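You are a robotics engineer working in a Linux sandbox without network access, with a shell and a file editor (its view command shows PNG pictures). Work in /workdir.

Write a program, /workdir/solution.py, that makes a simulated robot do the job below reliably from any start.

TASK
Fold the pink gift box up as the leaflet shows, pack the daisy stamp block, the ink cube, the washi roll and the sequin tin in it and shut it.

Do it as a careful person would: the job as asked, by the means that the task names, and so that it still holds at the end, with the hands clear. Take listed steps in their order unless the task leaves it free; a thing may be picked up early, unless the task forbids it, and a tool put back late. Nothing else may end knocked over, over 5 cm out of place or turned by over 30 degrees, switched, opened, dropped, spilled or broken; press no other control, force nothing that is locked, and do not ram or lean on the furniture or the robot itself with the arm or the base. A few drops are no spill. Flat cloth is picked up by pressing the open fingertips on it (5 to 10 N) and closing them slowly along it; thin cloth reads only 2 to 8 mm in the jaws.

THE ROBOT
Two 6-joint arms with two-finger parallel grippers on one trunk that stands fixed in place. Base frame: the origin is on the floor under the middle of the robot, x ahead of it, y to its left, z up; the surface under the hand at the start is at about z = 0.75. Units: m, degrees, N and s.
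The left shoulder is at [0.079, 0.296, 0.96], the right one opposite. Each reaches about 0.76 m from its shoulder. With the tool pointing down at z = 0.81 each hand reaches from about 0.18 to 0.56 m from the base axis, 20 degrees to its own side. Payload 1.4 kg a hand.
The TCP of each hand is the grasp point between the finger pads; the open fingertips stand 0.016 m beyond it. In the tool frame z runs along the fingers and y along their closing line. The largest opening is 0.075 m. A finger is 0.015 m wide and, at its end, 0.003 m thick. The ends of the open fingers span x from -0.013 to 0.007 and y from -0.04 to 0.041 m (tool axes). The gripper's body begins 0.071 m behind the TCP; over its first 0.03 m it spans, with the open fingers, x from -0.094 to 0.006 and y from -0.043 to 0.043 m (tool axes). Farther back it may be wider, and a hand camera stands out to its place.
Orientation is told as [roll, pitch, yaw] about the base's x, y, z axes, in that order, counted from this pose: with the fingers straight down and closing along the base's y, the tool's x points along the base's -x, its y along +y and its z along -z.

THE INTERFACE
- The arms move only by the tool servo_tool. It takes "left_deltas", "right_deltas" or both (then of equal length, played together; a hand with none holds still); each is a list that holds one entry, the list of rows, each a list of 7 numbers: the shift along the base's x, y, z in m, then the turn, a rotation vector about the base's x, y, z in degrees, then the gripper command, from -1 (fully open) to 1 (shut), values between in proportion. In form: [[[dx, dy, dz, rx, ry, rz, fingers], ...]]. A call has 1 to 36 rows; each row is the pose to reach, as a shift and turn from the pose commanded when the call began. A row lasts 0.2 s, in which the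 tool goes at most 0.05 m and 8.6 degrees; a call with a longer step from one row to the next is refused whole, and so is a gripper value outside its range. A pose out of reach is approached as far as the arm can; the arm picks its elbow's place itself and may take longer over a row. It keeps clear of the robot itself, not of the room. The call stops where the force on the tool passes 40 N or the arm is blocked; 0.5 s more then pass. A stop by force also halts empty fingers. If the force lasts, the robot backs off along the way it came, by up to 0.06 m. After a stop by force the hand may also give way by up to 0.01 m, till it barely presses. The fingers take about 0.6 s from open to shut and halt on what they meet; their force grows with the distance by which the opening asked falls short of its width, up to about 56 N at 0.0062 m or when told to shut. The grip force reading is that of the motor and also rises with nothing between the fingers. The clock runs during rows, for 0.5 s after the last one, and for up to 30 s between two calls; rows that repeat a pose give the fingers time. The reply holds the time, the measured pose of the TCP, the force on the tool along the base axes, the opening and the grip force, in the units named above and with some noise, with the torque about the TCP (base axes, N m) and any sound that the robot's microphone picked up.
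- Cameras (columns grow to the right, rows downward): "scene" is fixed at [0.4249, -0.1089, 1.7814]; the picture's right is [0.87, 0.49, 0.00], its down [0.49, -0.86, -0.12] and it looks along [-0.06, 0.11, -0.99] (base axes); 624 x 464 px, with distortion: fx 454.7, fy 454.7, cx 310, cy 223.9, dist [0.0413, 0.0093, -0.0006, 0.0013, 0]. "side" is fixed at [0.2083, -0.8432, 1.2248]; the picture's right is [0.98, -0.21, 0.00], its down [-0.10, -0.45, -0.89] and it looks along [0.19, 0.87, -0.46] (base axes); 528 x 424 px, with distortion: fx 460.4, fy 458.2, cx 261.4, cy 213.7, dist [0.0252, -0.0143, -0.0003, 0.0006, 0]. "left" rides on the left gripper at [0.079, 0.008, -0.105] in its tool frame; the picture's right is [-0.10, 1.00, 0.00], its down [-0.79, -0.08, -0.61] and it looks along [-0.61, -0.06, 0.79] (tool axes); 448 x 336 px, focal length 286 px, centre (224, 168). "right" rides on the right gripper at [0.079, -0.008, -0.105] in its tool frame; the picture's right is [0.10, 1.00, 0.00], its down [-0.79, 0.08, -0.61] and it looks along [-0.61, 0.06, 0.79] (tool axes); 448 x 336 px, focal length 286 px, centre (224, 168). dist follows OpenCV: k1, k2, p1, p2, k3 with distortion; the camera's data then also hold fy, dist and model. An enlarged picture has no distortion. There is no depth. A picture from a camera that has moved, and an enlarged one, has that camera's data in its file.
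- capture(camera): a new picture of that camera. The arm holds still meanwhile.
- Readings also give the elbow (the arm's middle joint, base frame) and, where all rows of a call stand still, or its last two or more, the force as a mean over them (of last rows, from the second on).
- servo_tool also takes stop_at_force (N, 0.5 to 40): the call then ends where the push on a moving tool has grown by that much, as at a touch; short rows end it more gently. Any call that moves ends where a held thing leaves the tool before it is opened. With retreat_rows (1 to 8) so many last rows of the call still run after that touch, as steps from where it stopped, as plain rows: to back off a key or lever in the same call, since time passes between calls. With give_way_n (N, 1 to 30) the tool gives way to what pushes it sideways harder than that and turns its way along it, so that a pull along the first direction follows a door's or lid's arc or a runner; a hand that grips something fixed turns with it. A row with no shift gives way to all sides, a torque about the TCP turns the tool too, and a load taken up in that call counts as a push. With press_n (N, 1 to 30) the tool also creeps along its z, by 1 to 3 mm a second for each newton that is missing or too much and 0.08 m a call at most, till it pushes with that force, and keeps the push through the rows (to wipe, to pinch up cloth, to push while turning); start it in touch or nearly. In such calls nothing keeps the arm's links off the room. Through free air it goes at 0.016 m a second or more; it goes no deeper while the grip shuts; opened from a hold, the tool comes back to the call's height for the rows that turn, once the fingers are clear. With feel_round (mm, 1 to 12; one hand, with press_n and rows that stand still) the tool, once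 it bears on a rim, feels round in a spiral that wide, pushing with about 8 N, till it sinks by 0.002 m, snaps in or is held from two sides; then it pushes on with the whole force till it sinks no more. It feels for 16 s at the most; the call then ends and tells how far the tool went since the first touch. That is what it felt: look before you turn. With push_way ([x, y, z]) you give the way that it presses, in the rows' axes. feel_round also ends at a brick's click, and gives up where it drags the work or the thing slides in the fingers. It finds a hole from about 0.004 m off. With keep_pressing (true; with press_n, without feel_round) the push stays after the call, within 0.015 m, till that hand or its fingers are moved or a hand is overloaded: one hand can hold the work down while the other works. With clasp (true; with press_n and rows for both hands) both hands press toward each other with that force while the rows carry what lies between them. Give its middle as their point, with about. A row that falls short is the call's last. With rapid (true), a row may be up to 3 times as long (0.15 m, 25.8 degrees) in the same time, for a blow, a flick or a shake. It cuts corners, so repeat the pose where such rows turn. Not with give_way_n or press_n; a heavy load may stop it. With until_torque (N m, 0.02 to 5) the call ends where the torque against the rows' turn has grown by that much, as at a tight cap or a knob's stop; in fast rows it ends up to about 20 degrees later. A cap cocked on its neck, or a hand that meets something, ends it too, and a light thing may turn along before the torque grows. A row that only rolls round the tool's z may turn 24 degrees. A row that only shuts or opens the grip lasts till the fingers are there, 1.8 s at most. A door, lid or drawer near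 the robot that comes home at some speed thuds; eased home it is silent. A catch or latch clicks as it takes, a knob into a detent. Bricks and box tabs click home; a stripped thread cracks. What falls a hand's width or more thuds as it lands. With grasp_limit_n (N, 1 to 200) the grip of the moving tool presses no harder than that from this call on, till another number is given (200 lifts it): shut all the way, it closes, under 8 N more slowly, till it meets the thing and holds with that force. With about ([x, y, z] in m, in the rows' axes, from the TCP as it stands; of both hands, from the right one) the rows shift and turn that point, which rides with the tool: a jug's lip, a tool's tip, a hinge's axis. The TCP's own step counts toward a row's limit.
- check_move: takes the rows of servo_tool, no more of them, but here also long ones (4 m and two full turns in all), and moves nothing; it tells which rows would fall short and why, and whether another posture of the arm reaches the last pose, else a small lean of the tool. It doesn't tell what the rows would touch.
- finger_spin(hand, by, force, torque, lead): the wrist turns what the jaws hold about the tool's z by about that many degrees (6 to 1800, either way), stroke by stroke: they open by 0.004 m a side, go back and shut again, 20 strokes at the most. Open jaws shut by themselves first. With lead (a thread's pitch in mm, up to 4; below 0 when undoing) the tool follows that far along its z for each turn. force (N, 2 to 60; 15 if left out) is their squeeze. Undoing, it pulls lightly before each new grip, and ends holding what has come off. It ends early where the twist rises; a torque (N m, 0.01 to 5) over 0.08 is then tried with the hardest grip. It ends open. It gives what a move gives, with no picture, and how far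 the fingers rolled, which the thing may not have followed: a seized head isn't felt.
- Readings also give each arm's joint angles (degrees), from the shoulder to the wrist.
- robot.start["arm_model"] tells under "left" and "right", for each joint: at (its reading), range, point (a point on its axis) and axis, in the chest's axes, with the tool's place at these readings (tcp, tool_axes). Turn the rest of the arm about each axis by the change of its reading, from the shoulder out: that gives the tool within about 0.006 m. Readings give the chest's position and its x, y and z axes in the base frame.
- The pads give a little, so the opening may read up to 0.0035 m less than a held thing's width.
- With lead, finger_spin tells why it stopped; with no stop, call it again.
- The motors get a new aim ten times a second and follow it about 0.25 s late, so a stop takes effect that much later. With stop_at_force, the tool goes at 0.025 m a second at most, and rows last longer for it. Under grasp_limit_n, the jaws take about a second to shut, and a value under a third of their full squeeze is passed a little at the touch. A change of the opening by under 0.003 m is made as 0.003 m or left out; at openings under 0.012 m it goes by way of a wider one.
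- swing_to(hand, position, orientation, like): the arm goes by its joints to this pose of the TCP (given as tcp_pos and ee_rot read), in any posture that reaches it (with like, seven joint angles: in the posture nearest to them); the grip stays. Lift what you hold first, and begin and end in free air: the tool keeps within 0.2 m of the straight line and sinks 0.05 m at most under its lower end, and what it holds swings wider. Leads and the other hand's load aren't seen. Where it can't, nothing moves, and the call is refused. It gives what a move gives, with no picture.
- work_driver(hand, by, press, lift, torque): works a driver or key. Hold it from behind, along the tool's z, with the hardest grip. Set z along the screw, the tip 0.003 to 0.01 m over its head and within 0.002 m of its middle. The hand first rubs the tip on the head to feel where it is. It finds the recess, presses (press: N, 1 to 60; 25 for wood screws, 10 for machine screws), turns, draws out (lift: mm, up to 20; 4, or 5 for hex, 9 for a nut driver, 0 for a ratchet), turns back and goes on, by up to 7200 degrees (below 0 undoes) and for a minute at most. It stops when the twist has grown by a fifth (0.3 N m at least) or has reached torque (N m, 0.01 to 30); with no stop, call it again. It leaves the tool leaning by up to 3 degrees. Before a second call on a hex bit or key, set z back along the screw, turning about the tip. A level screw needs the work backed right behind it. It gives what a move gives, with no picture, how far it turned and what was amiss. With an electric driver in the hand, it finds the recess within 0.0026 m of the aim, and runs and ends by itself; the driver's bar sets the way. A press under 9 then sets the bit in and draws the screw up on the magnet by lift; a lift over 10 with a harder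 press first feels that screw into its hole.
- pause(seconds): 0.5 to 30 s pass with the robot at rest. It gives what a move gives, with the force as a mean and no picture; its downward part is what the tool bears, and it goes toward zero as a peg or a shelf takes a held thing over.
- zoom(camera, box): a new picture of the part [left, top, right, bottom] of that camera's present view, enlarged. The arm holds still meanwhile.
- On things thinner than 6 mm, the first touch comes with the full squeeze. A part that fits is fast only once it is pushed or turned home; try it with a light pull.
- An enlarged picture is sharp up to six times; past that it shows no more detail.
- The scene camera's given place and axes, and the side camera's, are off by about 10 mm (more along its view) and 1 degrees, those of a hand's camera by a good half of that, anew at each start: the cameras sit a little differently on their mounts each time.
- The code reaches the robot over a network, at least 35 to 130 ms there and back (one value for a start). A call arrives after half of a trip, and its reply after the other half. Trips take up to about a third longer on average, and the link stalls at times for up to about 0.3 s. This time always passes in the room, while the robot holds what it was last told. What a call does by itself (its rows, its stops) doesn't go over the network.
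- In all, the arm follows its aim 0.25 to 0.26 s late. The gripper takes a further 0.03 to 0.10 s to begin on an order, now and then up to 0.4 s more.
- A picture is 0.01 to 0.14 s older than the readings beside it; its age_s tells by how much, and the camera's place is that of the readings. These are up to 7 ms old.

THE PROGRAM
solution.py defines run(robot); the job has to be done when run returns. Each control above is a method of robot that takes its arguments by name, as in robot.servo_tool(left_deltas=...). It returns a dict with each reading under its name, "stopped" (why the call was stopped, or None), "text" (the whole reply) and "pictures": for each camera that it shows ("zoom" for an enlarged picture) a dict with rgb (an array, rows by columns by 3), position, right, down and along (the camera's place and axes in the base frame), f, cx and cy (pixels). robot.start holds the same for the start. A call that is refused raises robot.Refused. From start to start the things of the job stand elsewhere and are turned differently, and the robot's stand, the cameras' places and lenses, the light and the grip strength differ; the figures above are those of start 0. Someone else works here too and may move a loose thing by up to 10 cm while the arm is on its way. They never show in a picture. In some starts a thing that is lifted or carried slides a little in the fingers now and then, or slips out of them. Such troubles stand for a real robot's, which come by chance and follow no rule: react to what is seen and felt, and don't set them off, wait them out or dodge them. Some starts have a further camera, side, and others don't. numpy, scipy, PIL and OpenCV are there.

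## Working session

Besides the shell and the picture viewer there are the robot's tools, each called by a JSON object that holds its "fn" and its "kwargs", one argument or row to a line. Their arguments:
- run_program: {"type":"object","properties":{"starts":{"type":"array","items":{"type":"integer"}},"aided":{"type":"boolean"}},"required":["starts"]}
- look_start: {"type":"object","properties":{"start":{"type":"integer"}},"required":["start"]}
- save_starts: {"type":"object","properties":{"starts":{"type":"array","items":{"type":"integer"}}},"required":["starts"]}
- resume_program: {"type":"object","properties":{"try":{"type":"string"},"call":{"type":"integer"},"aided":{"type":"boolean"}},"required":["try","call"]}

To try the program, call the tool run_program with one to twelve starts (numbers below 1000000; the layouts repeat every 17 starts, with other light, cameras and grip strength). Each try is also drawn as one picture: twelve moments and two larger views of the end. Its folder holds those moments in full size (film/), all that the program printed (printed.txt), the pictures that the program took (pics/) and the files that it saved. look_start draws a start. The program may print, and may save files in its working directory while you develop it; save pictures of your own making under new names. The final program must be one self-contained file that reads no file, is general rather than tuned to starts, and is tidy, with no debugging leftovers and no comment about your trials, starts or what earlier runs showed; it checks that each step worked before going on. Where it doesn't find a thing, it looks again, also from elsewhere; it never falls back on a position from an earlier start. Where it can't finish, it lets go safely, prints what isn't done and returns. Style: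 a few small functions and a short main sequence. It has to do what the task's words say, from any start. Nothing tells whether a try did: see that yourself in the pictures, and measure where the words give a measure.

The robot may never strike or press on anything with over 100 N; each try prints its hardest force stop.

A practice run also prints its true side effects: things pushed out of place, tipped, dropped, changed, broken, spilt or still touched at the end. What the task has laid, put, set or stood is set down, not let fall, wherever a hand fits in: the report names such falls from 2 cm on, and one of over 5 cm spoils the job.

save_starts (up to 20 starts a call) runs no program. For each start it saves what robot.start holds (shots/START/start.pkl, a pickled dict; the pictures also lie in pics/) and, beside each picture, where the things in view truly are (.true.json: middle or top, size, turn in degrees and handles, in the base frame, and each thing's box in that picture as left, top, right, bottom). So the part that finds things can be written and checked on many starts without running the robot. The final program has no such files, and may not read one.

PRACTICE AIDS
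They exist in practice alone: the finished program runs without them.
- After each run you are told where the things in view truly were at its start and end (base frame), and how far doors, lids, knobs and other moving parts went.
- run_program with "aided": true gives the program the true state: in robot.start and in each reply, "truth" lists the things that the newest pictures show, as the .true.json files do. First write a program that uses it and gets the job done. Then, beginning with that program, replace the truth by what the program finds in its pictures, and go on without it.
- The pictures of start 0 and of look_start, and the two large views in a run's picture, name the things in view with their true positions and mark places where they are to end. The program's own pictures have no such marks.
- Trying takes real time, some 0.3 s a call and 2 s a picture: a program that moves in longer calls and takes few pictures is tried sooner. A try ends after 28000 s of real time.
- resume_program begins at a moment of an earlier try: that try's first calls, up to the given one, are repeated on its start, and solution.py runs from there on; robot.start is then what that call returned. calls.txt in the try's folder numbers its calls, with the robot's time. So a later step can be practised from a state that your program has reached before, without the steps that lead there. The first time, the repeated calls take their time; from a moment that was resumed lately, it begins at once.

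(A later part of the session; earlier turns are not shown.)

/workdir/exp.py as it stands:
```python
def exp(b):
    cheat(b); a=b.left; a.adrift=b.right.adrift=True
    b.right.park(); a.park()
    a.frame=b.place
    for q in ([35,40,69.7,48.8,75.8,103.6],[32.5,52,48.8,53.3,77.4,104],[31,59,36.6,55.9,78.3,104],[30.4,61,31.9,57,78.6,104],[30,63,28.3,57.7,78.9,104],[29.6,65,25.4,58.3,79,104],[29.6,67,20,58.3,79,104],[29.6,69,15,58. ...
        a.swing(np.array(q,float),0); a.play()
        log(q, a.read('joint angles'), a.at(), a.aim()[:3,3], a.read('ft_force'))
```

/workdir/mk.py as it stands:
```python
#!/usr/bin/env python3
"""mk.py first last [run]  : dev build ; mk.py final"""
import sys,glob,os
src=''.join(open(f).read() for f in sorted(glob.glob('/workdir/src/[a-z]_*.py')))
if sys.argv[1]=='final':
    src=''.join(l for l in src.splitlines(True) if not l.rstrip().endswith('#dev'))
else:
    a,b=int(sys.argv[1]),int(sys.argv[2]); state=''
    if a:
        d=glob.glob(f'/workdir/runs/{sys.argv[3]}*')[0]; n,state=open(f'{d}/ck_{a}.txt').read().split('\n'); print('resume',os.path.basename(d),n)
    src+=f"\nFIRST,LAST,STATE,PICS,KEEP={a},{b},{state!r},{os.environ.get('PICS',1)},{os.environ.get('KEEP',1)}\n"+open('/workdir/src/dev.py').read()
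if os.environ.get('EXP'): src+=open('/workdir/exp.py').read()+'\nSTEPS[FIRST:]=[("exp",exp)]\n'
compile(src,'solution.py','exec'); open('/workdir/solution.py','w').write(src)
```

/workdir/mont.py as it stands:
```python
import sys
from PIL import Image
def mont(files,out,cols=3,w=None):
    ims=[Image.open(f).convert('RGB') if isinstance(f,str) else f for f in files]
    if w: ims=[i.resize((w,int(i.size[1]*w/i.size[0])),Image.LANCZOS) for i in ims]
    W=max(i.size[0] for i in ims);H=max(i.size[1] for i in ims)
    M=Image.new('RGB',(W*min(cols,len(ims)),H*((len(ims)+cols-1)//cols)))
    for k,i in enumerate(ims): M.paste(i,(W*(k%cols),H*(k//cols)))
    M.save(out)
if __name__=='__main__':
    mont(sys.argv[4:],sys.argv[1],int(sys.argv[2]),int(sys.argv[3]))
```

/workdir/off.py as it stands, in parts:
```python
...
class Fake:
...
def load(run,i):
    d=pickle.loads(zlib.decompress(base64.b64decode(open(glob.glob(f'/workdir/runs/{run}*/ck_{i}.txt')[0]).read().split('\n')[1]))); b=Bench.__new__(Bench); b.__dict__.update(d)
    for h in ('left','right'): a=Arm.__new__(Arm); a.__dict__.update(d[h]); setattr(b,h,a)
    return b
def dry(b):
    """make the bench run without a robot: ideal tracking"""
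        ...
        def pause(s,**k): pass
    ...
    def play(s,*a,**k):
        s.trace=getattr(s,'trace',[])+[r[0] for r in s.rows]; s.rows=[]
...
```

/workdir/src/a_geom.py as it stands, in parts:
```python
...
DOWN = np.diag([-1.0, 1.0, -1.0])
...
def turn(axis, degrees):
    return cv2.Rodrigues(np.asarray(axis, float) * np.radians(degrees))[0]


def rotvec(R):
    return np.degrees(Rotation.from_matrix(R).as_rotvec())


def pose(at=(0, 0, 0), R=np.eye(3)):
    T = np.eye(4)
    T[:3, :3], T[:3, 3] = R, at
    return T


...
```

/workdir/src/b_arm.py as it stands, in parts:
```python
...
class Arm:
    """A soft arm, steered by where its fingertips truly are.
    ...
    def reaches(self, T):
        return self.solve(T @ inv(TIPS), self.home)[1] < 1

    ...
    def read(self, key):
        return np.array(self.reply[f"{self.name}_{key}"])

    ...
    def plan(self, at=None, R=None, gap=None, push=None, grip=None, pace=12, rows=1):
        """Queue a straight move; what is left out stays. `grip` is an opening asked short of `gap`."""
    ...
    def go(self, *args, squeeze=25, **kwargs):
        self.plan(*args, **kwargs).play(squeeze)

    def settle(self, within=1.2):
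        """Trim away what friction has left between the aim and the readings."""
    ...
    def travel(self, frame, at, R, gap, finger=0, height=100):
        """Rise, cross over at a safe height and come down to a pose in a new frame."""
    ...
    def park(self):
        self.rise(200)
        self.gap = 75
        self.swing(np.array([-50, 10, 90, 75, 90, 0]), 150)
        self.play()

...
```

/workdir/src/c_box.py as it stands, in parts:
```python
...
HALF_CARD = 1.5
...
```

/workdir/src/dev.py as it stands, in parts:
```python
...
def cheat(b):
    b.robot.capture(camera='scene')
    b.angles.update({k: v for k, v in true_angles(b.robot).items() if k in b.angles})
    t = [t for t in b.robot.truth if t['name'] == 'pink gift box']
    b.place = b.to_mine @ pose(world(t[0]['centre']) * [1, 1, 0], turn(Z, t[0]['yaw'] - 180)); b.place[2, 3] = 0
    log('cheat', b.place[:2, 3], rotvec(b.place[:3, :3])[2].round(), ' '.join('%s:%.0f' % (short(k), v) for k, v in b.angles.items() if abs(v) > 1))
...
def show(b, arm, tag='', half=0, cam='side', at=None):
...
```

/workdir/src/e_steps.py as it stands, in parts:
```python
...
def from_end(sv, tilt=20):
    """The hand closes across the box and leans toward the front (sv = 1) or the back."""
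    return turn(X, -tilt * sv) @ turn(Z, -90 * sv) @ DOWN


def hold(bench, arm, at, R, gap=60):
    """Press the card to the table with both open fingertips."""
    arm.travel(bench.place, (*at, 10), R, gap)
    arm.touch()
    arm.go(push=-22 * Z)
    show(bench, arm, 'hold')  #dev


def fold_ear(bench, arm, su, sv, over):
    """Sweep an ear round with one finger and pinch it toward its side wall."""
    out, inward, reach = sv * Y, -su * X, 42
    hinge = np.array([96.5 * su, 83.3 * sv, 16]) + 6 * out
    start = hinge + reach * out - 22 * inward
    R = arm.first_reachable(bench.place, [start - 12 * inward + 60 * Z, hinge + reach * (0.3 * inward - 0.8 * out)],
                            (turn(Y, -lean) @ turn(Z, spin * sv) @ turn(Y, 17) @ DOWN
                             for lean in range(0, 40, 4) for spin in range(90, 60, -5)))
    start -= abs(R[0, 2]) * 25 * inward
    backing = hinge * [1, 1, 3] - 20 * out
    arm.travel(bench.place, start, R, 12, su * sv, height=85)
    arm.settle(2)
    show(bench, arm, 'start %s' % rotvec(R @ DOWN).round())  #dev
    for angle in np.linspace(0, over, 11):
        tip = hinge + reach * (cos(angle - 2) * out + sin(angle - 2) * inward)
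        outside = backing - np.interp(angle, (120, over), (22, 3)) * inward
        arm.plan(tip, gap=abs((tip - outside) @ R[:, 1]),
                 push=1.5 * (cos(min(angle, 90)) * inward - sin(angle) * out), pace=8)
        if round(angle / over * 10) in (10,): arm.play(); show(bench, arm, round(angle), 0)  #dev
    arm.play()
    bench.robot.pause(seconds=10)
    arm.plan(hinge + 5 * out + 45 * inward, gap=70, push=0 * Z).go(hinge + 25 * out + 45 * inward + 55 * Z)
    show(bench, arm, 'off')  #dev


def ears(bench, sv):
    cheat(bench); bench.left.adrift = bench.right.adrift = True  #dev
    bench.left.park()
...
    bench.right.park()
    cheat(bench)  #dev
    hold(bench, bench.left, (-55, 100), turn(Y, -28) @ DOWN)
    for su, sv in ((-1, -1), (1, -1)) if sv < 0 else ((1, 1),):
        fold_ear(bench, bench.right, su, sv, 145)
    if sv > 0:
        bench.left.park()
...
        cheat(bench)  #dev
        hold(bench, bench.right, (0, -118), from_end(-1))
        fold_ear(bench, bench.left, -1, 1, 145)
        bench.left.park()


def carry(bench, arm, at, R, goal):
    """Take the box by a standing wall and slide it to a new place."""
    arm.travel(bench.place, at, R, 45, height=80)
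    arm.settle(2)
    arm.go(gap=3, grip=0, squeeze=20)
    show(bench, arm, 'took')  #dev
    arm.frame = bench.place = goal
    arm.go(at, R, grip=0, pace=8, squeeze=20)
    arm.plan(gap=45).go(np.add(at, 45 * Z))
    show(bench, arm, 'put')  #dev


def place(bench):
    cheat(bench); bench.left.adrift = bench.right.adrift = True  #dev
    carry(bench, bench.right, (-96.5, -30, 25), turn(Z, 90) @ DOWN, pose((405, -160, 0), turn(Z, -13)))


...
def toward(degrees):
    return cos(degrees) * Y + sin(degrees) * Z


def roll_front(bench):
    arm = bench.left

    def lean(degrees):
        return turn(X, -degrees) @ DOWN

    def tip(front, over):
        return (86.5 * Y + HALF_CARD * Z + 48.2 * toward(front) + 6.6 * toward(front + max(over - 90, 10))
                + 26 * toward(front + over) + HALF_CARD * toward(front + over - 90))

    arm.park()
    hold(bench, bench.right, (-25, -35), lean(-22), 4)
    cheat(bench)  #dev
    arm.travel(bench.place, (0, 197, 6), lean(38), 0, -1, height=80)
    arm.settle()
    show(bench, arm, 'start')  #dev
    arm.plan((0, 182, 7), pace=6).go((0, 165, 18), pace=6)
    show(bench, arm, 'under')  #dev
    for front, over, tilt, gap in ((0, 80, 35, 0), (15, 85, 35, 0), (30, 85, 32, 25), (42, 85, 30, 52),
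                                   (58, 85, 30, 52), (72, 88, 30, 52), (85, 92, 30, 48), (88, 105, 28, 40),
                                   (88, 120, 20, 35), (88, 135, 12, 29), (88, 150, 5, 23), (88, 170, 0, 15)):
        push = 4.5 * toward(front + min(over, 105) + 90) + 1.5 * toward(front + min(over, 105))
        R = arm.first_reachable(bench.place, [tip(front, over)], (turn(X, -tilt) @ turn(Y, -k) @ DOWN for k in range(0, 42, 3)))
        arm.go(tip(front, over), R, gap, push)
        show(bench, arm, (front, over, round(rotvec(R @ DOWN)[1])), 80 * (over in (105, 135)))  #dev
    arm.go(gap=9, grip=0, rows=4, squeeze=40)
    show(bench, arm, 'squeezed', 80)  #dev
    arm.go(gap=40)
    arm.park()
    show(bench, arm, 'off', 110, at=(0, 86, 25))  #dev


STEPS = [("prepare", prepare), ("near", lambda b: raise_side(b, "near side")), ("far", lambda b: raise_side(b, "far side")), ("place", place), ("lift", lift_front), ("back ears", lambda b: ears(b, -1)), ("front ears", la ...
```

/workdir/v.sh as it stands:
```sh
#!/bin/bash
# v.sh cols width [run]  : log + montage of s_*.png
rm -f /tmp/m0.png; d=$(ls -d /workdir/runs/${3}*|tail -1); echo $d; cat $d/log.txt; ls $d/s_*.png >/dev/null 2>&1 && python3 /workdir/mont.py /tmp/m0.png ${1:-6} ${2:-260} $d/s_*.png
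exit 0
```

View /tmp/m0.png

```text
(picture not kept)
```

```bash
cd /workdir
python3 - <<'E'
s=open('src/e_steps.py').read()
i=s.index("def ears(bench, sv):"); j=s.index("def carry(")
s=s[:i]+'''def ears(bench, sv):
    cheat(bench); bench.left.adrift = bench.right.adrift = True  #dev
    bench.left.park()
    carry(bench, bench.right, (-96.5, -20, 25), turn(Z, 90) @ DOWN, pose((390, -230, 0)))
    bench.right.park()
    cheat(bench)  #dev
    hold(bench, bench.left, (-55, 100), turn(Y, -28) @ DOWN)
    for su, sv in ((-1, -1), (1, -1)) if sv < 0 else ((1, 1),):
        fold_ear(bench, bench.right, su, sv, 145)
    if sv > 0:
        bench.left.park()
        carry(bench, bench.right, (-96.5, -20, 25), turn(Z, 90) @ DOWN, pose((405, -215, 0), turn(Z, -12)))
        cheat(bench)  #dev
        hold(bench, bench.right, (0, -118), from_end(-1))
        fold_ear(bench, bench.left, -1, 1, 145)
        bench.left.park()


'''+s[j:]
open('src/e_steps.py','w').write(s)
E
cat > /tmp/t.py <<'E'
exec(open('off.py').read())
b=dry(load('035',6))
fr=Arm.first_reachable
def f(s,*a):
    R=fr(s,*a); print(s.name,rotvec(R@DOWN).round()); return R
Arm.first_reachable=f
ears(b,1); roll_front(b)
E
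python3 - < /tmp/t.py; ./mk.py 6 7 035
```

```text
right [-26.   1.  86.]
left [-10.  15.  69.]
left [-35.   0.   0.]
left [-35.   0.   0.]
left [-32.   0.   0.]
left [-30.   0.   0.]
left [-30.  -3.   1.]
left [-30.  -3.   1.]
left [-30.  -6.   2.]
left [-28.  -6.   1.]
left [-20. -12.   2.]
left [-12. -18.   2.]
left [ -5. -21.   1.]
left [  0. -24.   0.]
resume 035_start9 233
```

{"fn": "resume_program", "kwargs": {
  "try": "035_start9",
  "call": 233,
  "aided": true
}}

```text
start 9: the program ran to its end; ended at 514 s after 23 calls; force stops 0; side effects: kit box is still touched; kit box front is still touched; picture: runs/041_start9/film.png
truly, at the start (base frame, m): pink gift box middle [0.398, -0.153, 0.751], turned -177.0 degrees; daisy stamp block middle [0.499, 0.195, 0.768], turned -88.0 degrees; pink gift box inside top [0.398, -0.155, 0.753], turned -177.0 degrees; ink cube middle [0.497, 0.115, 0.768], turned -98.0 degrees; washi roll middle [0.409, 0.198, 0.768], turned 88.0 degrees; sequin tin middle [0.407, 0.118, 0.767], turned -82.0 degrees; order board middle [0.453, 0.156, 0.754], turned -92.0 degrees; pink gift box right front ear middle [0.272, -0.047, 0.751], turned to -0.0 degrees (shut 90.0, open 0.0); pink gift box right side middle [0.278, -0.16, 0.751], turned to 0.0 degrees (shut 90.0, open 0.0); pink gift box front wall middle [0.392, -0.043, 0.751], turned to -0.0 degrees (shut 90.0, open 0.0); pink gift box wall top middle [0.391, -0.015, 0.751], turned to -0.0 degrees (shut 90.0, open 0.0); pink gift box inner wall middle [0.389, 0.012, 0.751], turned to 0.0 degrees (shut 90.0, open 0.0); pink gift box right back ear middle [0.284, -0.27, 0.751], turned to 0.0 degrees (shut 90.0, open 0.0); pink gift box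 back wall middle [0.404, -0.264, 0.751], turned to -0.0 degrees (shut 90.0, open 0.0); pink gift box left front ear middle [0.513, -0.035, 0.751], turned to -0.0 degrees (shut 90.0, open 0.0); pink gift box left side middle [0.519, -0.147, 0.751], turned to 0.0 degrees (shut 90.0, open 0.0)
truly, at the end (base frame, m): pink gift box middle [0.401, -0.229, 0.752], turned 180.0 degrees; daisy stamp block middle [0.499, 0.195, 0.768], turned -88.0 degrees; pink gift box inside top [0.401, -0.231, 0.753], turned 180.0 degrees; ink cube middle [0.497, 0.115, 0.768], turned -98.0 degrees; washi roll middle [0.409, 0.198, 0.768], turned 88.0 degrees; sequin tin middle [0.407, 0.118, 0.767], turned -82.0 degrees; pink gift box right front ear middle [0.3, -0.116, 0.775], turned to -1.2 degrees (shut 90.0, open 0.0); pink gift box front wall middle [0.401, -0.118, 0.751], turned to -0.0 degrees (shut 90.0, open 0.0); pink gift box wall top middle [0.402, -0.091, 0.751], turned to 0.3 degrees (shut 90.0, open 0.0); pink gift box inner wall middle [0.402, -0.07, 0.767], turned to 40.9 degrees (shut 90.0, open 0.0); pink gift box right side middle [0.3, -0.228, 0.775], turned to 79.6 degrees (shut 90.0, open 0.0); pink gift box left front ear middle [0.502, -0.117, 0.775], turned to -0.4 degrees (shut 90.0, open 0.0); pink gift box right back ear middle [0.326, -0.313, 0.78], turned to 88.4 degrees (shut 90.0, open 0.0); pink gift box left side middle [0.501, -0.23, 0.775], turned to 80.9 degrees (shut 90.0, open 0.0); pink gift box back wall middle [0.4, -0.34, 0.752], turned to -0.0 degrees (shut 90.0, open 0.0); pink gift box left back ear middle [0.474, -0.315, 0.779], turned to 86.2 degrees (shut 90.0, open 0.0)
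truly, parts that move: pink gift box right front ear turns from 90 (shut) to 0 (open) degrees: -0 at the start, -1.2 to -0 on the way, -1.2 at the end; pink gift box right side turns from 90 (shut) to 0 (open) degrees: 0 at the start, 0 to 90.5 on the way, 79.6 at the end; pink gift box front wall turns from 90 (shut) to 0 (open) degrees: -0 at the start, -0 to -0 on the way, -0 at the end; pink gift box wall top turns from 90 (shut) to 0 (open) degrees: -0 at the start, -0 to 0.3 on the way, 0.3 at the end; pink gift box inner wall turns from 90 (shut) to 0 (open) degrees: 0 at the start, 0 to 40.9 on the way, 40.9 at the end; pink gift box right back ear turns from 90 (shut) to 0 (open) degrees: 0 at the start, 0 to 88.4 on the way, 88.4 at the end; pink gift box back wall turns from 90 (shut) to 0 (open) degrees: -0 at the start, -0.1 to 0.2 on the way, -0 at the end; pink gift box left front ear turns from 90 (shut) to 0 (open) degrees: -0 at the start, -0.4 to -0 on the way, -0.4 at the end
```

```bash
cd /workdir && ./v.sh 4 390
```

```text
/workdir/runs/041_start9
cheat [ 404.2 -166.5] -12.0 inner:41 fs:81 fbe:86 ns:79 nfe:-1 nbe:-1
took r [-99 -25  25] e [-2 -5  0] F [-1  0  0] Ty-0.0 o2/22 box [-2  1  1  0  0] fbe:86 fs:81 inner:41 nbe:88 nfe:-1 ns:90
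put r [-94 -21  69] e [ 3 -1 -1] F [-1  0 -1] Ty0.0 o46/0 box [-1  4  1  0  0] ns:80
cheat [ 389.  -226.4] -0.0 inner:41 fs:81 fbe:86 ns:80 nfe:-1 nbe:88
TEXT ["left hand out of reach, approached as far as the arm can: row 2 (row 2: the arm would meet the robot's body; short by 0.016 m and 3.0 degrees)"]
FAILED front ears Stuck('the left arm was held up') 
```

```bash
cd /workdir && cat > /tmp/t.py <<'E'
exec(open('off.py').read())
b=dry(load('035',6)); a=b.left
for P in ((405,-225,-12),(380,-225,-12),(390,-225,-5),(390,-225,0),(420,-225,0),(360,-225,0),(390,-170,-5)):
  b.place=pose((*P[:2],0),turn(Z,P[2]))
  res=[]
  for su in (1,-1):
   for tilt in (17,25,32):
    sv=1
    out, inward, reach = sv * Y, -su * X, 42
    hinge = np.array([96.5 * su, 83.3 * sv, 16]) + 6 * out
    start = hinge + reach * out - 22 * inward
    pts=[start - 12 * inward + 50 * Z, hinge + reach * (0.2 * inward - 0.8 * out)]
    res.append(next(((lean,spin) for lean in range(0,50,3) for spin in range(90,60,-5) if all(a.reaches(b.place@pose(p,turn(Y, -lean) @ turn(Z, spin * sv) @ turn(Y, tilt) @ DOWN)) for p in pts)),None))
  print(P,res)
E
python3 - < /tmp/t.py
```

```text
(405, -225, -12) [(27, 80), (24, 85), (24, 85), (0, 70), (0, 75), (0, 75)]
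(380, -225, -12) [(21, 80), (21, 80), (21, 80), (0, 70), (0, 70), (0, 70)]
(390, -225, -5) [(18, 75), (18, 75), (15, 75), (48, 65), (0, 65), (0, 65)]
(390, -225, 0) [(18, 70), (15, 70), (12, 70), None, None, (45, 65)]
(420, -225, 0) [(24, 70), (21, 70), (18, 75), None, (45, 65), (33, 65)]
(360, -225, 0) [(12, 65), (6, 70), (3, 70), None, None, None]
(390, -170, -5) [(12, 75), (6, 80), (6, 80), (0, 65), (0, 65), (0, 70)]
```

```bash
cd /workdir && python3 - <<'E'
s=open('src/e_steps.py').read()
i=s.index("def ears(bench, sv):"); j=s.index("def carry(")
s=s[:i]+'''def ears(bench, sv):
    cheat(bench); bench.left.adrift = bench.right.adrift = True  #dev
    arm, other = (bench.left, bench.right)[::sv]
    arm.park()
    carry(bench, bench.right, (-96.5, -20, 25), turn(Z, 90) @ DOWN, pose((395, -220, 0), turn(Z, -12))); cheat(bench)  #dev
    hold(bench, other, (0, -118 * sv), from_end(-sv))
    for su in (-1, 1):
        fold_ear(bench, arm, su, sv, 145)
    arm.park()


'''+s[j:]
s=s.replace("turn(Z, spin * sv) @ turn(Y, 17)","turn(Z, spin * sv) @ turn(Y, 21)").replace("12 * inward + 60 * Z","12 * inward + 50 * Z")
open('src/e_steps.py','w').write(s)
E
./mk.py 6 7 035
```

```text
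resume 035_start9 233
```

{"fn": "resume_program", "kwargs": {
  "try": "035_start9",
  "call": 233,
  "aided": true
}}

```text
start 9: the program ran to its end; ended at 615 s after 66 calls; force stops 0; side effects: kit box is still touched; picture: runs/042_start9/film.png
truly, at the start (base frame, m): pink gift box middle [0.398, -0.153, 0.751], turned -177.0 degrees; daisy stamp block middle [0.499, 0.195, 0.768], turned -88.0 degrees; pink gift box inside top [0.398, -0.155, 0.753], turned -177.0 degrees; ink cube middle [0.497, 0.115, 0.768], turned -98.0 degrees; washi roll middle [0.409, 0.198, 0.768], turned 88.0 degrees; sequin tin middle [0.407, 0.118, 0.767], turned -82.0 degrees; order board middle [0.453, 0.156, 0.754], turned -92.0 degrees; pink gift box right front ear middle [0.272, -0.047, 0.751], turned to -0.0 degrees (shut 90.0, open 0.0); pink gift box right side middle [0.278, -0.16, 0.751], turned to 0.0 degrees (shut 90.0, open 0.0); pink gift box front wall middle [0.392, -0.043, 0.751], turned to -0.0 degrees (shut 90.0, open 0.0); pink gift box wall top middle [0.391, -0.015, 0.751], turned to -0.0 degrees (shut 90.0, open 0.0); pink gift box inner wall middle [0.389, 0.012, 0.751], turned to 0.0 degrees (shut 90.0, open 0.0); pink gift box right back ear middle [0.284, -0.27, 0.751], turned to 0.0 degrees (shut 90.0, open 0.0); pink gift box back wall middle [0.404, -0.264, 0.751], turned to -0.0 degrees (shut 90.0, open 0.0); pink gift box left front ear middle [0.513, -0.035, 0.751], turned to -0.0 degrees (shut 90.0, open 0.0); pink gift box left side middle [0.519, -0.147, 0.751], turned to 0.0 degrees (shut 90.0, open 0.0)
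truly, at the end (base frame, m): pink gift box middle [0.407, -0.22, 0.751], turned 169.0 degrees; daisy stamp block middle [0.499, 0.195, 0.768], turned -88.0 degrees; pink gift box inside top [0.407, -0.222, 0.753], turned 169.0 degrees; ink cube middle [0.497, 0.115, 0.768], turned -98.0 degrees; washi roll middle [0.409, 0.198, 0.768], turned 88.0 degrees; sequin tin middle [0.407, 0.118, 0.767], turned -82.0 degrees; pink gift box right back ear middle [0.318, -0.288, 0.78], turned to 88.3 degrees (shut 90.0, open 0.0); pink gift box back wall middle [0.385, -0.329, 0.751], turned to 0.0 degrees (shut 90.0, open 0.0); pink gift box right side middle [0.308, -0.2, 0.775], turned to 79.1 degrees (shut 90.0, open 0.0); pink gift box left back ear middle [0.462, -0.318, 0.779], turned to 86.1 degrees (shut 90.0, open 0.0); pink gift box left side middle [0.505, -0.24, 0.775], turned to 81.9 degrees (shut 90.0, open 0.0); pink gift box right front ear middle [0.353, -0.118, 0.781], turned to 77.5 degrees (shut 90.0, open 0.0); pink gift box front wall middle [0.429, -0.111, 0.752], turned to 0.0 degrees (shut 90.0, open 0.0); pink gift box left front ear middle [0.493, -0.151, 0.779], turned to 86.4 degrees (shut 90.0, open 0.0); pink gift box lid middle [0.365, -0.432, 0.751], turned to -0.0 degrees (shut 90.0, open 0.0); pink gift box wall top middle [0.434, -0.085, 0.752], turned to -0.0 degrees (shut 90.0, open 0.0)
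truly, parts that move: pink gift box right front ear turns from 90 (shut) to 0 (open) degrees: -0 at the start, -1.2 to 131.6 on the way, 77.5 at the end; pink gift box right side turns from 90 (shut) to 0 (open) degrees: 0 at the start, 0 to 90.4 on the way, 79.1 at the end; pink gift box front wall turns from 90 (shut) to 0 (open) degrees: -0 at the start, -0 to 9.9 on the way, 0 at the end; pink gift box wall top turns from 90 (shut) to 0 (open) degrees: -0 at the start, -1.4 to 7.8 on the way, -0 at the end; pink gift box inner wall turns from 90 (shut) to 0 (open) degrees: 0 at the start, 0 to 88.8 on the way, 46 at the end; pink gift box right back ear turns from 90 (shut) to 0 (open) degrees: 0 at the start, 0 to 88.4 on the way, 88.3 at the end; pink gift box back wall turns from 90 (shut) to 0 (open) degrees: -0 at the start, -0.1 to -0 on the way, 0 at the end; pink gift box left front ear turns from 90 (shut) to 0 (open) degrees: -0 at the start, -0.4 to 145.5 on the way, 86.4 at the end
```

```bash
cd /workdir && ./v.sh 4 390
```

```text
/workdir/runs/042_start9
cheat [ 404.2 -166.5] -12.0 inner:41 fs:81 fbe:86 ns:79 nfe:-1 nbe:-1
took r [-96 -19  25] e [0 1 0] F [0 0 0] Ty-0.0 o2/22 box [0 0 1 0 0] fbe:86 fs:81 inner:41 nbe:88 nfe:-1 ns:90
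put r [-93 -20  68] e [ 3  0 -2] F [-1 -1 -1] Ty0.0 o46/0 box [0 3 1 0 0] ns:80
cheat [ 396.  -217.4] -12.0 inner:41 fs:81 fbe:86 ns:80 nfe:-1 nbe:88
hold r [  -3 -120    3] e [-3 -2 -2] F [-2  0 26] Ty-0.4 o60/0 box [0 0 0 0 0] 
start [-13.  18.  69.] l [-120  131   16] e [2 0 0] F [-2  1  1] Ty-0.0 o12/0 box [0 0 0 0 0] 
145 l [-75  68  13] e [-4 13 -3] F [-3  6  1] Ty0.0 o32/1 box [0 0 0 0 0] nfe:127 ns:81
off l [-54 115  70] e [-3  1 -1] F [-1  0 -1] Ty-0.0 o70/0 box [0 0 0 0 0] nfe:78 ns:79
start [-31.  -2.  74.] l [124 133  13] e [-2  2 -3] F [ 3 -2 -1] Ty-0.0 o12/0 box [0 0 0 0 0] ffe:1
145 l [74 55 21] e [ 3 -1  5] F [-3  3  1] Ty0.0 o35/0 box [-1  0  0  1  0] ffe:144 inner:34 top:-1
off l [ 50 116  66] e [-1  1 -5] F [-1  0 -2] Ty-0.1 o70/0 box [-1  0  0  1  0] ffe:86 fs:82
== done 6 front ears call 266 sim 563 real 114
hold r [-25 -37   2] e [ 0 -3 -3] F [ 1 -2 24] Ty-0.0 o3/0 box [-1  0  0  1  0] 
cheat [ 395.  -217.4] -11.0 top:-1 inner:41 fs:82 ffe:86 fbe:86 ns:79 nfe:78 nbe:88
start l [ -6 200   2] e [-6  3 -4] F [1 0 0] Ty-0.0 o0/22 box [0 0 0 0 0] 
under l [ -2 168  21] e [-2  3  3] F [-1  2 -1] Ty-0.1 o0/22 box [0 0 0 0 0] inner:45 top:0
(0, 80, 0) l [  0 132  45] e [  0 -15  17] F [-4  4  1] Ty-0.1 o0/22 box [0 0 0 0 0] front:10 inner:83 top:8
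(15, 85, 0) l [  0 120  55] e [  0 -16  13] F [ 0  1 -1] Ty-0.1 o0/22 box [0 0 0 0 0] front:6 inner:89 top:6
(30, 85, 0) l [ -5 102  62] e [ -5 -22   8] F [-4  2  0] Ty-0.0 o25/0 box [0 0 0 0 0] front:0 inner:46 top:-0
(42, 85, 0) l [-7 94 62] e [ -7 -18   2] F [-4  3  0] Ty0.0 o52/0 box [0 0 0 0 0] 
(58, 85, 0) l [-9 83 57] e [ -9 -12  -8] F [-4  2 -1] Ty0.0 o52/0 box [0 0 0 0 0] 
(72, 88, 0) l [-10  75  47] e [-10  -4 -18] F [-5  2  0] Ty-0.0 o52/0 box [0 0 0 0 0] 
(85, 92, -3) l [-17  71  28] e [-17   7 -31] F [ 4 -2  0] Ty0.0 o49/0 box [0 0 0 0 0] 
(88, 105, -3) l [-4 70 29] e [ -4   9 -23] F [-3  2  1] Ty-0.0 o40/0 box [0 0 0 0 0] 
(88, 120, -9) l [-14  76  15] e [-14  14 -30] F [ 3 -3 -1] Ty0.0 o34/0 box [0 0 0 0 0] 
(88, 135, -15) l [-17  78   8] e [-17  15 -30] F [0 1 0] Ty-0.0 o28/0 box [0 0 0 0 0] 
(88, 150, -21) l [-19  79   5] e [-19  11 -27] F [ 2 -2  0] Ty0.0 o22/0 box [0 0 0 0 0] 
(88, 170, -24) l [-16  82   4] e [-16   7 -22] F [-3  4  1] Ty-0.1 o15/0 box [0 0 0 0 0] 
squeezed l [-15  85   3] e [-15  10 -22] F [-4  4  1] Ty0.0 o0/40 box [0 0 0 0 0] 
off l [-251  668  230] e [0 0 0] F [1 2 1] Ty-0.0 o75/0 box [0 0 0 0 0] 
== done 7 front call 299 sim 615 real 167
```

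```bash
cd /workdir
python3 - <<'E'
s=open('src/e_steps.py').read()
i=s.index("def roll_front(bench):"); j=s.index("STEPS = ")
s=s[:i]+'''def roll_front(bench):
    arm = bench.left

    def lean(degrees):
        return turn(X, -degrees) @ turn(Y, -24) @ DOWN

    def tip(front, over, along=28):
        return (86.5 * Y + HALF_CARD * Z + 48.2 * toward(front) + 6.6 * toward(front + max(over - 90, 5))
                + along * toward(front + over) + HALF_CARD * toward(front + over - 90))

    hold(bench, bench.right, (-25, -35), turn(X, 22) @ DOWN, 4)
    cheat(bench)  #dev
    arm.travel(bench.place, tip(0, 50, 60), lean(35), 36, height=80)
    arm.settle(2)
    arm.go(tip(0, 50))
    arm.go(gap=3, grip=0, squeeze=15)
    show(bench, arm, 'pinch', 80)  #dev
    for front in range(10, 71, 10):
        arm.plan(tip(front, 55 - 0.5 * front), lean(35 - 0.5 * front), grip=0)
    arm.play(15)
    show(bench, arm, 'lifted', 80)  #dev
    arm.go(gap=50)
    arm.go(tip(60, 20, 70))
    show(bench, arm, 'let go', 80)  #dev
    arm.travel(bench.place, tip(22, 35), lean(32), 10, -1, height=85)
    show(bench, arm, 'start', 80)  #dev
    for front, over, tilt, gap in ((30, 60, 32, 25), (42, 72, 30, 52),
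                                   (58, 80, 30, 52), (72, 88, 30, 52), (85, 92, 30, 48), (88, 105, 28, 40),
                                   (88, 120, 20, 35), (88, 135, 12, 29), (88, 150, 5, 23), (88, 170, 0, 15)):
        push = np.interp(over, (50, 90), (0, 4.5)) * toward(front + min(over, 105) + 90)
        arm.go(tip(front, over), lean(tilt), gap, push)
        show(bench, arm, (front, over), 80 * (over in (80, 92, 105, 135, 170)))  #dev
    arm.go(gap=9, grip=0, rows=4, squeeze=40)
    show(bench, arm, 'squeezed', 80)  #dev
    arm.go(gap=40)
    arm.park()
    show(bench, arm, 'off', 110, at=(0, 86, 25))  #dev


'''+s[j:]
open('src/e_steps.py','w').write(s)
E
cat > /tmp/t.py <<'E'
exec(open('off.py').read())
b=dry(load('042',7))
roll_front(b)
E
python3 - < /tmp/t.py; ./mk.py 7 7 042
```

```text
resume 042_start9 266
```

{"fn": "resume_program", "kwargs": {
  "try": "042_start9",
  "call": 266,
  "aided": true
}}

```text
start 9: the program ran to its end; ended at 624 s after 42 calls; force stops 0; side effects: kit box is still touched; picture: runs/043_start9/film.png
truly, at the start (base frame, m): pink gift box middle [0.398, -0.153, 0.751], turned -177.0 degrees; daisy stamp block middle [0.499, 0.195, 0.768], turned -88.0 degrees; pink gift box inside top [0.398, -0.155, 0.753], turned -177.0 degrees; ink cube middle [0.497, 0.115, 0.768], turned -98.0 degrees; washi roll middle [0.409, 0.198, 0.768], turned 88.0 degrees; sequin tin middle [0.407, 0.118, 0.767], turned -82.0 degrees; order board middle [0.453, 0.156, 0.754], turned -92.0 degrees; pink gift box right front ear middle [0.272, -0.047, 0.751], turned to -0.0 degrees (shut 90.0, open 0.0); pink gift box right side middle [0.278, -0.16, 0.751], turned to 0.0 degrees (shut 90.0, open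 0.0); pink gift box front wall middle [0.392, -0.043, 0.751], turned to -0.0 degrees (shut 90.0, open 0.0); pink gift box wall top middle [0.391, -0.015, 0.751], turned to -0.0 degrees (shut 90.0, open 0.0); pink gift box inner wall middle [0.389, 0.012, 0.751], turned to 0.0 degrees (shut 90.0, open 0.0); pink gift box right back ear middle [0.284, -0.27, 0.751], turned to 0.0 degrees (shut 90.0, open 0.0); pink gift box back wall middle [0.404, -0.264, 0.751], turned to -0.0 degrees (shut 90.0, open 0.0); pink gift box left front ear middle [0.513, -0.035, 0.751], turned to -0.0 degrees (shut 90.0, open 0.0); pink gift box left side middle [0.519, -0.147, 0.751], turned to 0.0 degrees (shut 90.0, open 0.0)
truly, at the end (base frame, m): pink gift box middle [0.407, -0.22, 0.751], turned 169.0 degrees; daisy stamp block middle [0.499, 0.195, 0.768], turned -88.0 degrees; pink gift box inside top [0.407, -0.222, 0.753], turned 169.0 degrees; ink cube middle [0.497, 0.115, 0.768], turned -98.0 degrees; washi roll middle [0.409, 0.198, 0.768], turned 88.0 degrees; sequin tin middle [0.407, 0.118, 0.767], turned -82.0 degrees; pink gift box right back ear middle [0.317, -0.288, 0.78], turned to 88.3 degrees (shut 90.0, open 0.0); pink gift box back wall middle [0.385, -0.329, 0.751], turned to 0.0 degrees (shut 90.0, open 0.0); pink gift box right side middle [0.308, -0.2, 0.775], turned to 78.2 degrees (shut 90.0, open 0.0); pink gift box left back ear middle [0.462, -0.318, 0.779], turned to 86.1 degrees (shut 90.0, open 0.0); pink gift box left side middle [0.505, -0.24, 0.775], turned to 81.9 degrees (shut 90.0, open 0.0); pink gift box right front ear middle [0.353, -0.118, 0.781], turned to 77.6 degrees (shut 90.0, open 0.0); pink gift box front wall middle [0.429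, -0.112, 0.756], turned to 11.4 degrees (shut 90.0, open 0.0); pink gift box left front ear middle [0.493, -0.151, 0.779], turned to 86.4 degrees (shut 90.0, open 0.0); pink gift box inner wall middle [0.434, -0.088, 0.786], turned to 90.7 degrees (shut 90.0, open 0.0); pink gift box lid middle [0.365, -0.432, 0.751], turned to -0.0 degrees (shut 90.0, open 0.0)
truly, parts that move: pink gift box right front ear turns from 90 (shut) to 0 (open) degrees: -0 at the start, -1.2 to 131.6 on the way, 77.6 at the end; pink gift box right side turns from 90 (shut) to 0 (open) degrees: 0 at the start, 0 to 90.4 on the way, 78.2 at the end; pink gift box front wall turns from 90 (shut) to 0 (open) degrees: -0 at the start, -0 to 38.9 on the way, 11.4 at the end; pink gift box wall top turns from 90 (shut) to 0 (open) degrees: -0 at the start, -1.4 to 10.9 on the way, 3.1 at the end; pink gift box inner wall turns from 90 (shut) to 0 (open) degrees: 0 at the start, 0 to 154.9 on the way, 90.7 at the end; pink gift box right back ear turns from 90 (shut) to 0 (open) degrees: 0 at the start, 0 to 88.4 on the way, 88.3 at the end; pink gift box back wall turns from 90 (shut) to 0 (open) degrees: -0 at the start, -0.1 to -0 on the way, 0 at the end; pink gift box left front ear turns from 90 (shut) to 0 (open) degrees: -0 at the start, -0.4 to 145.5 on the way, 86.4 at the end
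```

```bash
cd /workdir && ./v.sh 4 390
```

```text
/workdir/runs/043_start9
hold r [-26 -37   2] e [ 0 -2 -2] F [-1 -3 25] Ty-0.0 o3/0 box [-1  0  0  1  0] fbe:86 ffe:86 fs:82 nbe:88 nfe:78 ns:79 top:-1
cheat [ 395.  -217.4] -11.0 top:-1 inner:41 fs:82 ffe:86 fbe:86 ns:79 nfe:78 nbe:88
pinch l [  1 159  25] e [ 1 -2  2] F [-4  2  1] Ty-0.1 o2/17 box [0 0 0 0 0] inner:51 top:1
lifted l [ -1 123  68] e [ -1  17 -13] F [-3  5 -3] Ty-0.1 o3/17 box [0 0 0 0 0] front:39 top:4
let go l [ -1 127 114] e [-1  0 -4] F [ 4 -3  1] Ty-0.1 o50/0 box [0 0 0 0 0] front:14 inner:46 top:1
start l [ -3 158  46] e [-3  5  1] F [-1  1  3] Ty0.0 o9/0 box [0 0 0 0 0] front:3 inner:49
(30, 60) l [ -3 139  57] e [-3  4 -1] F [-3  4  2] Ty-0.0 o25/0 box [0 0 0 0 0] front:2 inner:58
(42, 72) l [ -3 119  64] e [-3  2 -1] F [-3  5  3] Ty0.0 o52/1 box [0 0 0 0 0] front:-0 inner:55
(58, 80) l [ -4 101  71] e [-4  6  3] F [-2  4  6] Ty0.0 o52/0 box [0 0 0 0 0] inner:78 top:3
(72, 88) l [-5 76 68] e [-5 -1  3] F [-1  2  6] Ty0.1 o52/0 box [0 0 0 0 0] inner:107 top:7
(85, 92) l [-6 72 47] e [ -6   9 -12] F [-1  2  4] Ty-0.0 o49/0 box [0 0 0 0 0] inner:131
(88, 105) l [-6 77 34] e [ -6  17 -17] F [-1  1  4] Ty0.0 o40/0 box [0 0 0 0 0] inner:142 top:8
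(88, 120) l [-6 78 26] e [ -6  19 -18] F [-2  3  3] Ty-0.0 o34/0 box [0 0 0 0 0] inner:146
(88, 135) l [-7 81 19] e [ -7  19 -18] F [-3  2  2] Ty0.0 o28/0 box [0 0 0 0 0] inner:151 nfe:80 top:7
(88, 150) l [-7 86 14] e [ -7  19 -16] F [-3  3  3] Ty-0.0 o22/0 box [0 0 0 0 0] inner:155
(88, 170) l [-7 92 12] e [ -7  18 -12] F [-3  3  4] Ty0.0 o15/0 box [0 0 0 0 0] 
squeezed l [-7 90 15] e [-7 16 -9] F [-2  3  4] Ty0.0 o0/12 box [0 0 0 0 0] front:2 nfe:81 top:11
off l [-251  665  228] e [-1 -3 -2] F [2 2 1] Ty0.0 o75/0 box [0 0 0 0 0] front:11 inner:91 nfe:78
== done 7 front call 308 sim 624 real 186
```

View /tmp/m0.png

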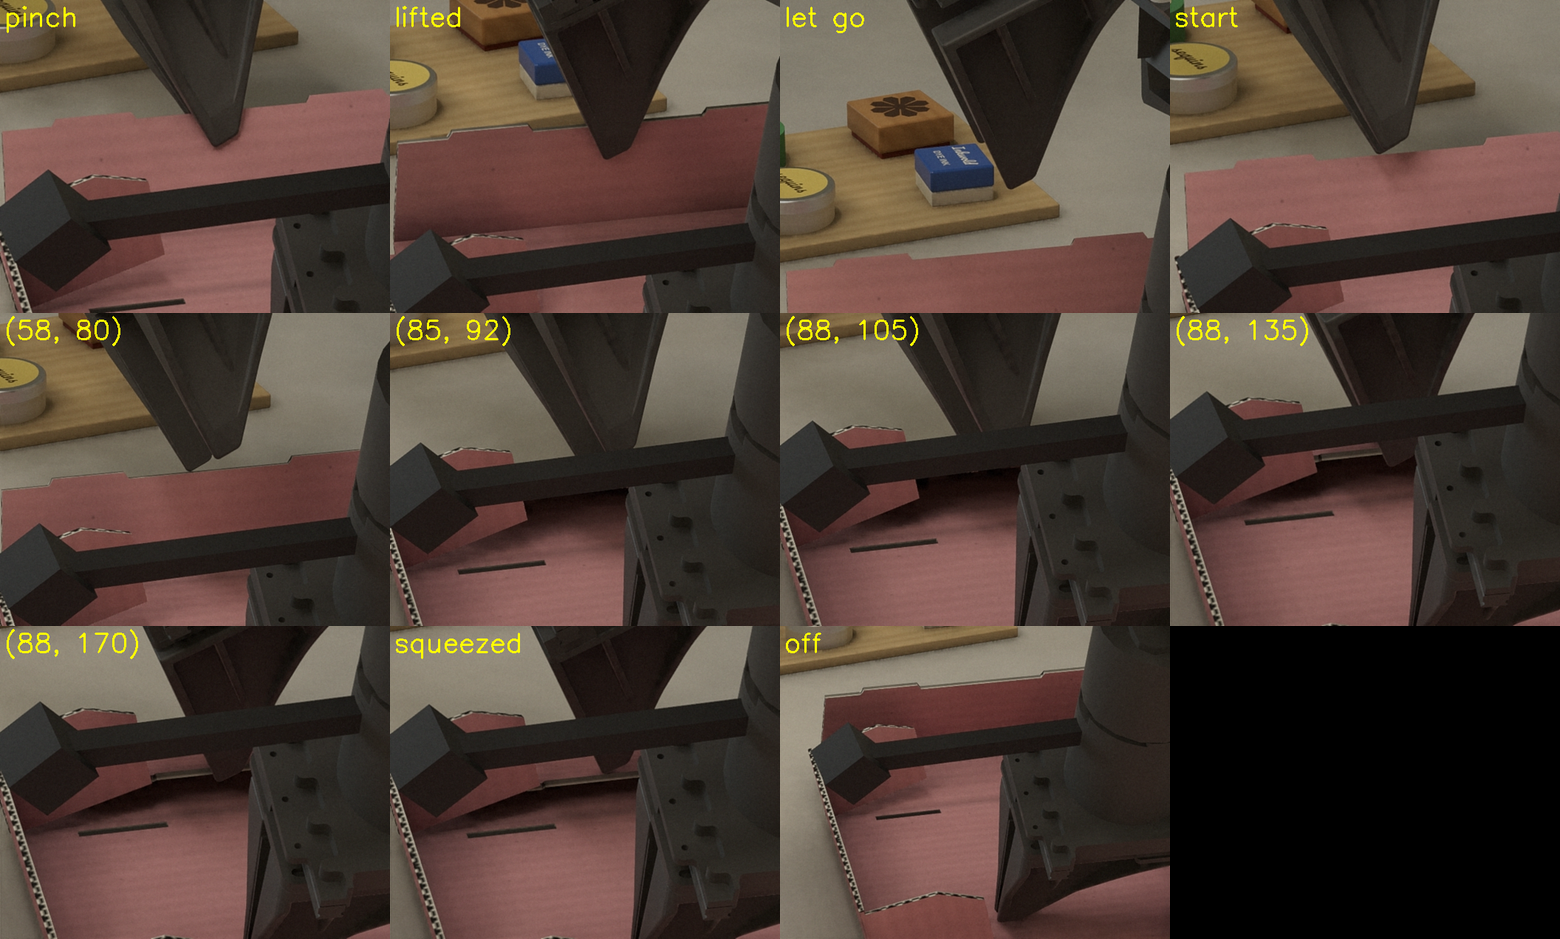

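```bash
cd /workdir && python3 - <<'E'
s=open('src/e_steps.py').read()
s=s.replace("lean(35 - 0.5 * front), grip=0)","lean(35 - 0.5 * front), push=3.5 * toward(front + 90), grip=0)")
s=s.replace("""    arm.go(gap=50)
    arm.go(tip(60, 20, 70))
""","""    bench.robot.pause(seconds=5)
    arm.go(tip(35, 40), lean(15), push=0 * Z, grip=0, squeeze=15)
    arm.go(gap=40)
    arm.go(tip(35, 40, 65))
""")
s=s.replace("tip(22, 35), lean(32), 10, -1, height=85)","(175, 0, 35) @ turn(Z, -90), lean(32), 10, -1, height=100)")
s=s.replace("in ((30, 60, 32, 25), (42, 72, 30, 52),","in ((22, 50, 32, 10), (32, 62, 32, 25), (44, 72, 30, 52),")
s=s.replace("show(bench, arm, 'pinch', 80)","show(bench, arm, 'pinch')").replace("'let go', 80","'let go'").replace("'lifted', 80","'lifted'").replace("show(bench, arm, 'start', 80)","show(bench, arm, 'start')").replace("(80, 92, 105, 135, 170)","(62, 80, 92, 105, 135, 170)")
open('src/e_steps.py','w').write(s)
E
./mk.py 7 7 042
```

```text
resume 042_start9 266
```

{"fn": "resume_program", "kwargs": {
  "try": "042_start9",
  "call": 266,
  "aided": true
}}

```text
start 9: the program ran to its end; ended at 629 s after 42 calls; force stops 0; side effects: kit box is still touched; picture: runs/044_start9/film.png
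truly, at the start (base frame, m): pink gift box middle [0.398, -0.153, 0.751], turned -177.0 degrees; daisy stamp block middle [0.499, 0.195, 0.768], turned -88.0 degrees; pink gift box inside top [0.398, -0.155, 0.753], turned -177.0 degrees; ink cube middle [0.497, 0.115, 0.768], turned -98.0 degrees; washi roll middle [0.409, 0.198, 0.768], turned 88.0 degrees; sequin tin middle [0.407, 0.118, 0.767], turned -82.0 degrees; order board middle [0.453, 0.156, 0.754], turned -92.0 degrees; pink gift box right front ear middle [0.272, -0.047, 0.751], turned to -0.0 degrees (shut 90.0, open 0.0); pink gift box right side middle [0.278, -0.16, 0.751], turned to 0.0 degrees (shut 90.0, open 0.0); pink gift box front wall middle [0.392, -0.043, 0.751], turned to -0.0 degrees (shut 90.0, open 0.0); pink gift box wall top middle [0.391, -0.015, 0.751], turned to -0.0 degrees (shut 90.0, open 0.0); pink gift box inner wall middle [0.389, 0.012, 0.751], turned to 0.0 degrees (shut 90.0, open 0.0); pink gift box right back ear middle [0.284, -0.27, 0.751], turned to 0.0 degrees (shut 90.0, open 0.0); pink gift box back wall middle [0.404, -0.264, 0.751], turned to -0.0 degrees (shut 90.0, open 0.0); pink gift box left front ear middle [0.513, -0.035, 0.751], turned to -0.0 degrees (shut 90.0, open 0.0); pink gift box left side middle [0.519, -0.147, 0.751], turned to 0.0 degrees (shut 90.0, open 0.0)
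truly, at the end (base frame, m): pink gift box middle [0.407, -0.22, 0.751], turned 169.0 degrees; daisy stamp block middle [0.499, 0.195, 0.768], turned -88.0 degrees; pink gift box inside top [0.407, -0.222, 0.753], turned 169.0 degrees; ink cube middle [0.497, 0.115, 0.768], turned -98.0 degrees; washi roll middle [0.409, 0.198, 0.768], turned 88.0 degrees; sequin tin middle [0.407, 0.118, 0.767], turned -82.0 degrees; pink gift box right back ear middle [0.318, -0.288, 0.78], turned to 88.3 degrees (shut 90.0, open 0.0); pink gift box back wall middle [0.385, -0.329, 0.751], turned to 0.0 degrees (shut 90.0, open 0.0); pink gift box right side middle [0.308, -0.2, 0.775], turned to 79.7 degrees (shut 90.0, open 0.0); pink gift box left back ear middle [0.463, -0.318, 0.779], turned to 86.1 degrees (shut 90.0, open 0.0); pink gift box left side middle [0.506, -0.24, 0.775], turned to 80.8 degrees (shut 90.0, open 0.0); pink gift box right front ear middle [0.353, -0.119, 0.78], turned to 79.3 degrees (shut 90.0, open 0.0); pink gift box front wall middle [0.427, -0.12, 0.77], turned to 51.4 degrees (shut 90.0, open 0.0); pink gift box left front ear middle [0.494, -0.151, 0.78], turned to 86.4 degrees (shut 90.0, open 0.0); pink gift box wall top middle [0.43, -0.104, 0.792], turned to 1.4 degrees (shut 90.0, open 0.0); pink gift box inner wall middle [0.43, -0.106, 0.818], turned to 47.1 degrees (shut 90.0, open 0.0)
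truly, parts that move: pink gift box right front ear turns from 90 (shut) to 0 (open) degrees: -0 at the start, -0 to 118.7 on the way, 79.3 at the end; pink gift box right side turns from 90 (shut) to 0 (open) degrees: 0 at the start, 0 to 82.5 on the way, 79.7 at the end; pink gift box front wall turns from 90 (shut) to 0 (open) degrees: -0 at the start, -0 to 92.9 on the way, 51.4 at the end; pink gift box wall top turns from 90 (shut) to 0 (open) degrees: -0 at the start, -1.4 to 10.3 on the way, 1.4 at the end; pink gift box inner wall turns from 90 (shut) to 0 (open) degrees: 0 at the start, 0 to 88.5 on the way, 47.1 at the end; pink gift box right back ear turns from 90 (shut) to 0 (open) degrees: 0 at the start, 0 to 88.3 on the way, 88.3 at the end; pink gift box back wall turns from 90 (shut) to 0 (open) degrees: -0 at the start, -0 to -0 on the way, 0 at the end; pink gift box left front ear turns from 90 (shut) to 0 (open) degrees: -0 at the start, -0 to 109.3 on the way, 86.4 at the end
```

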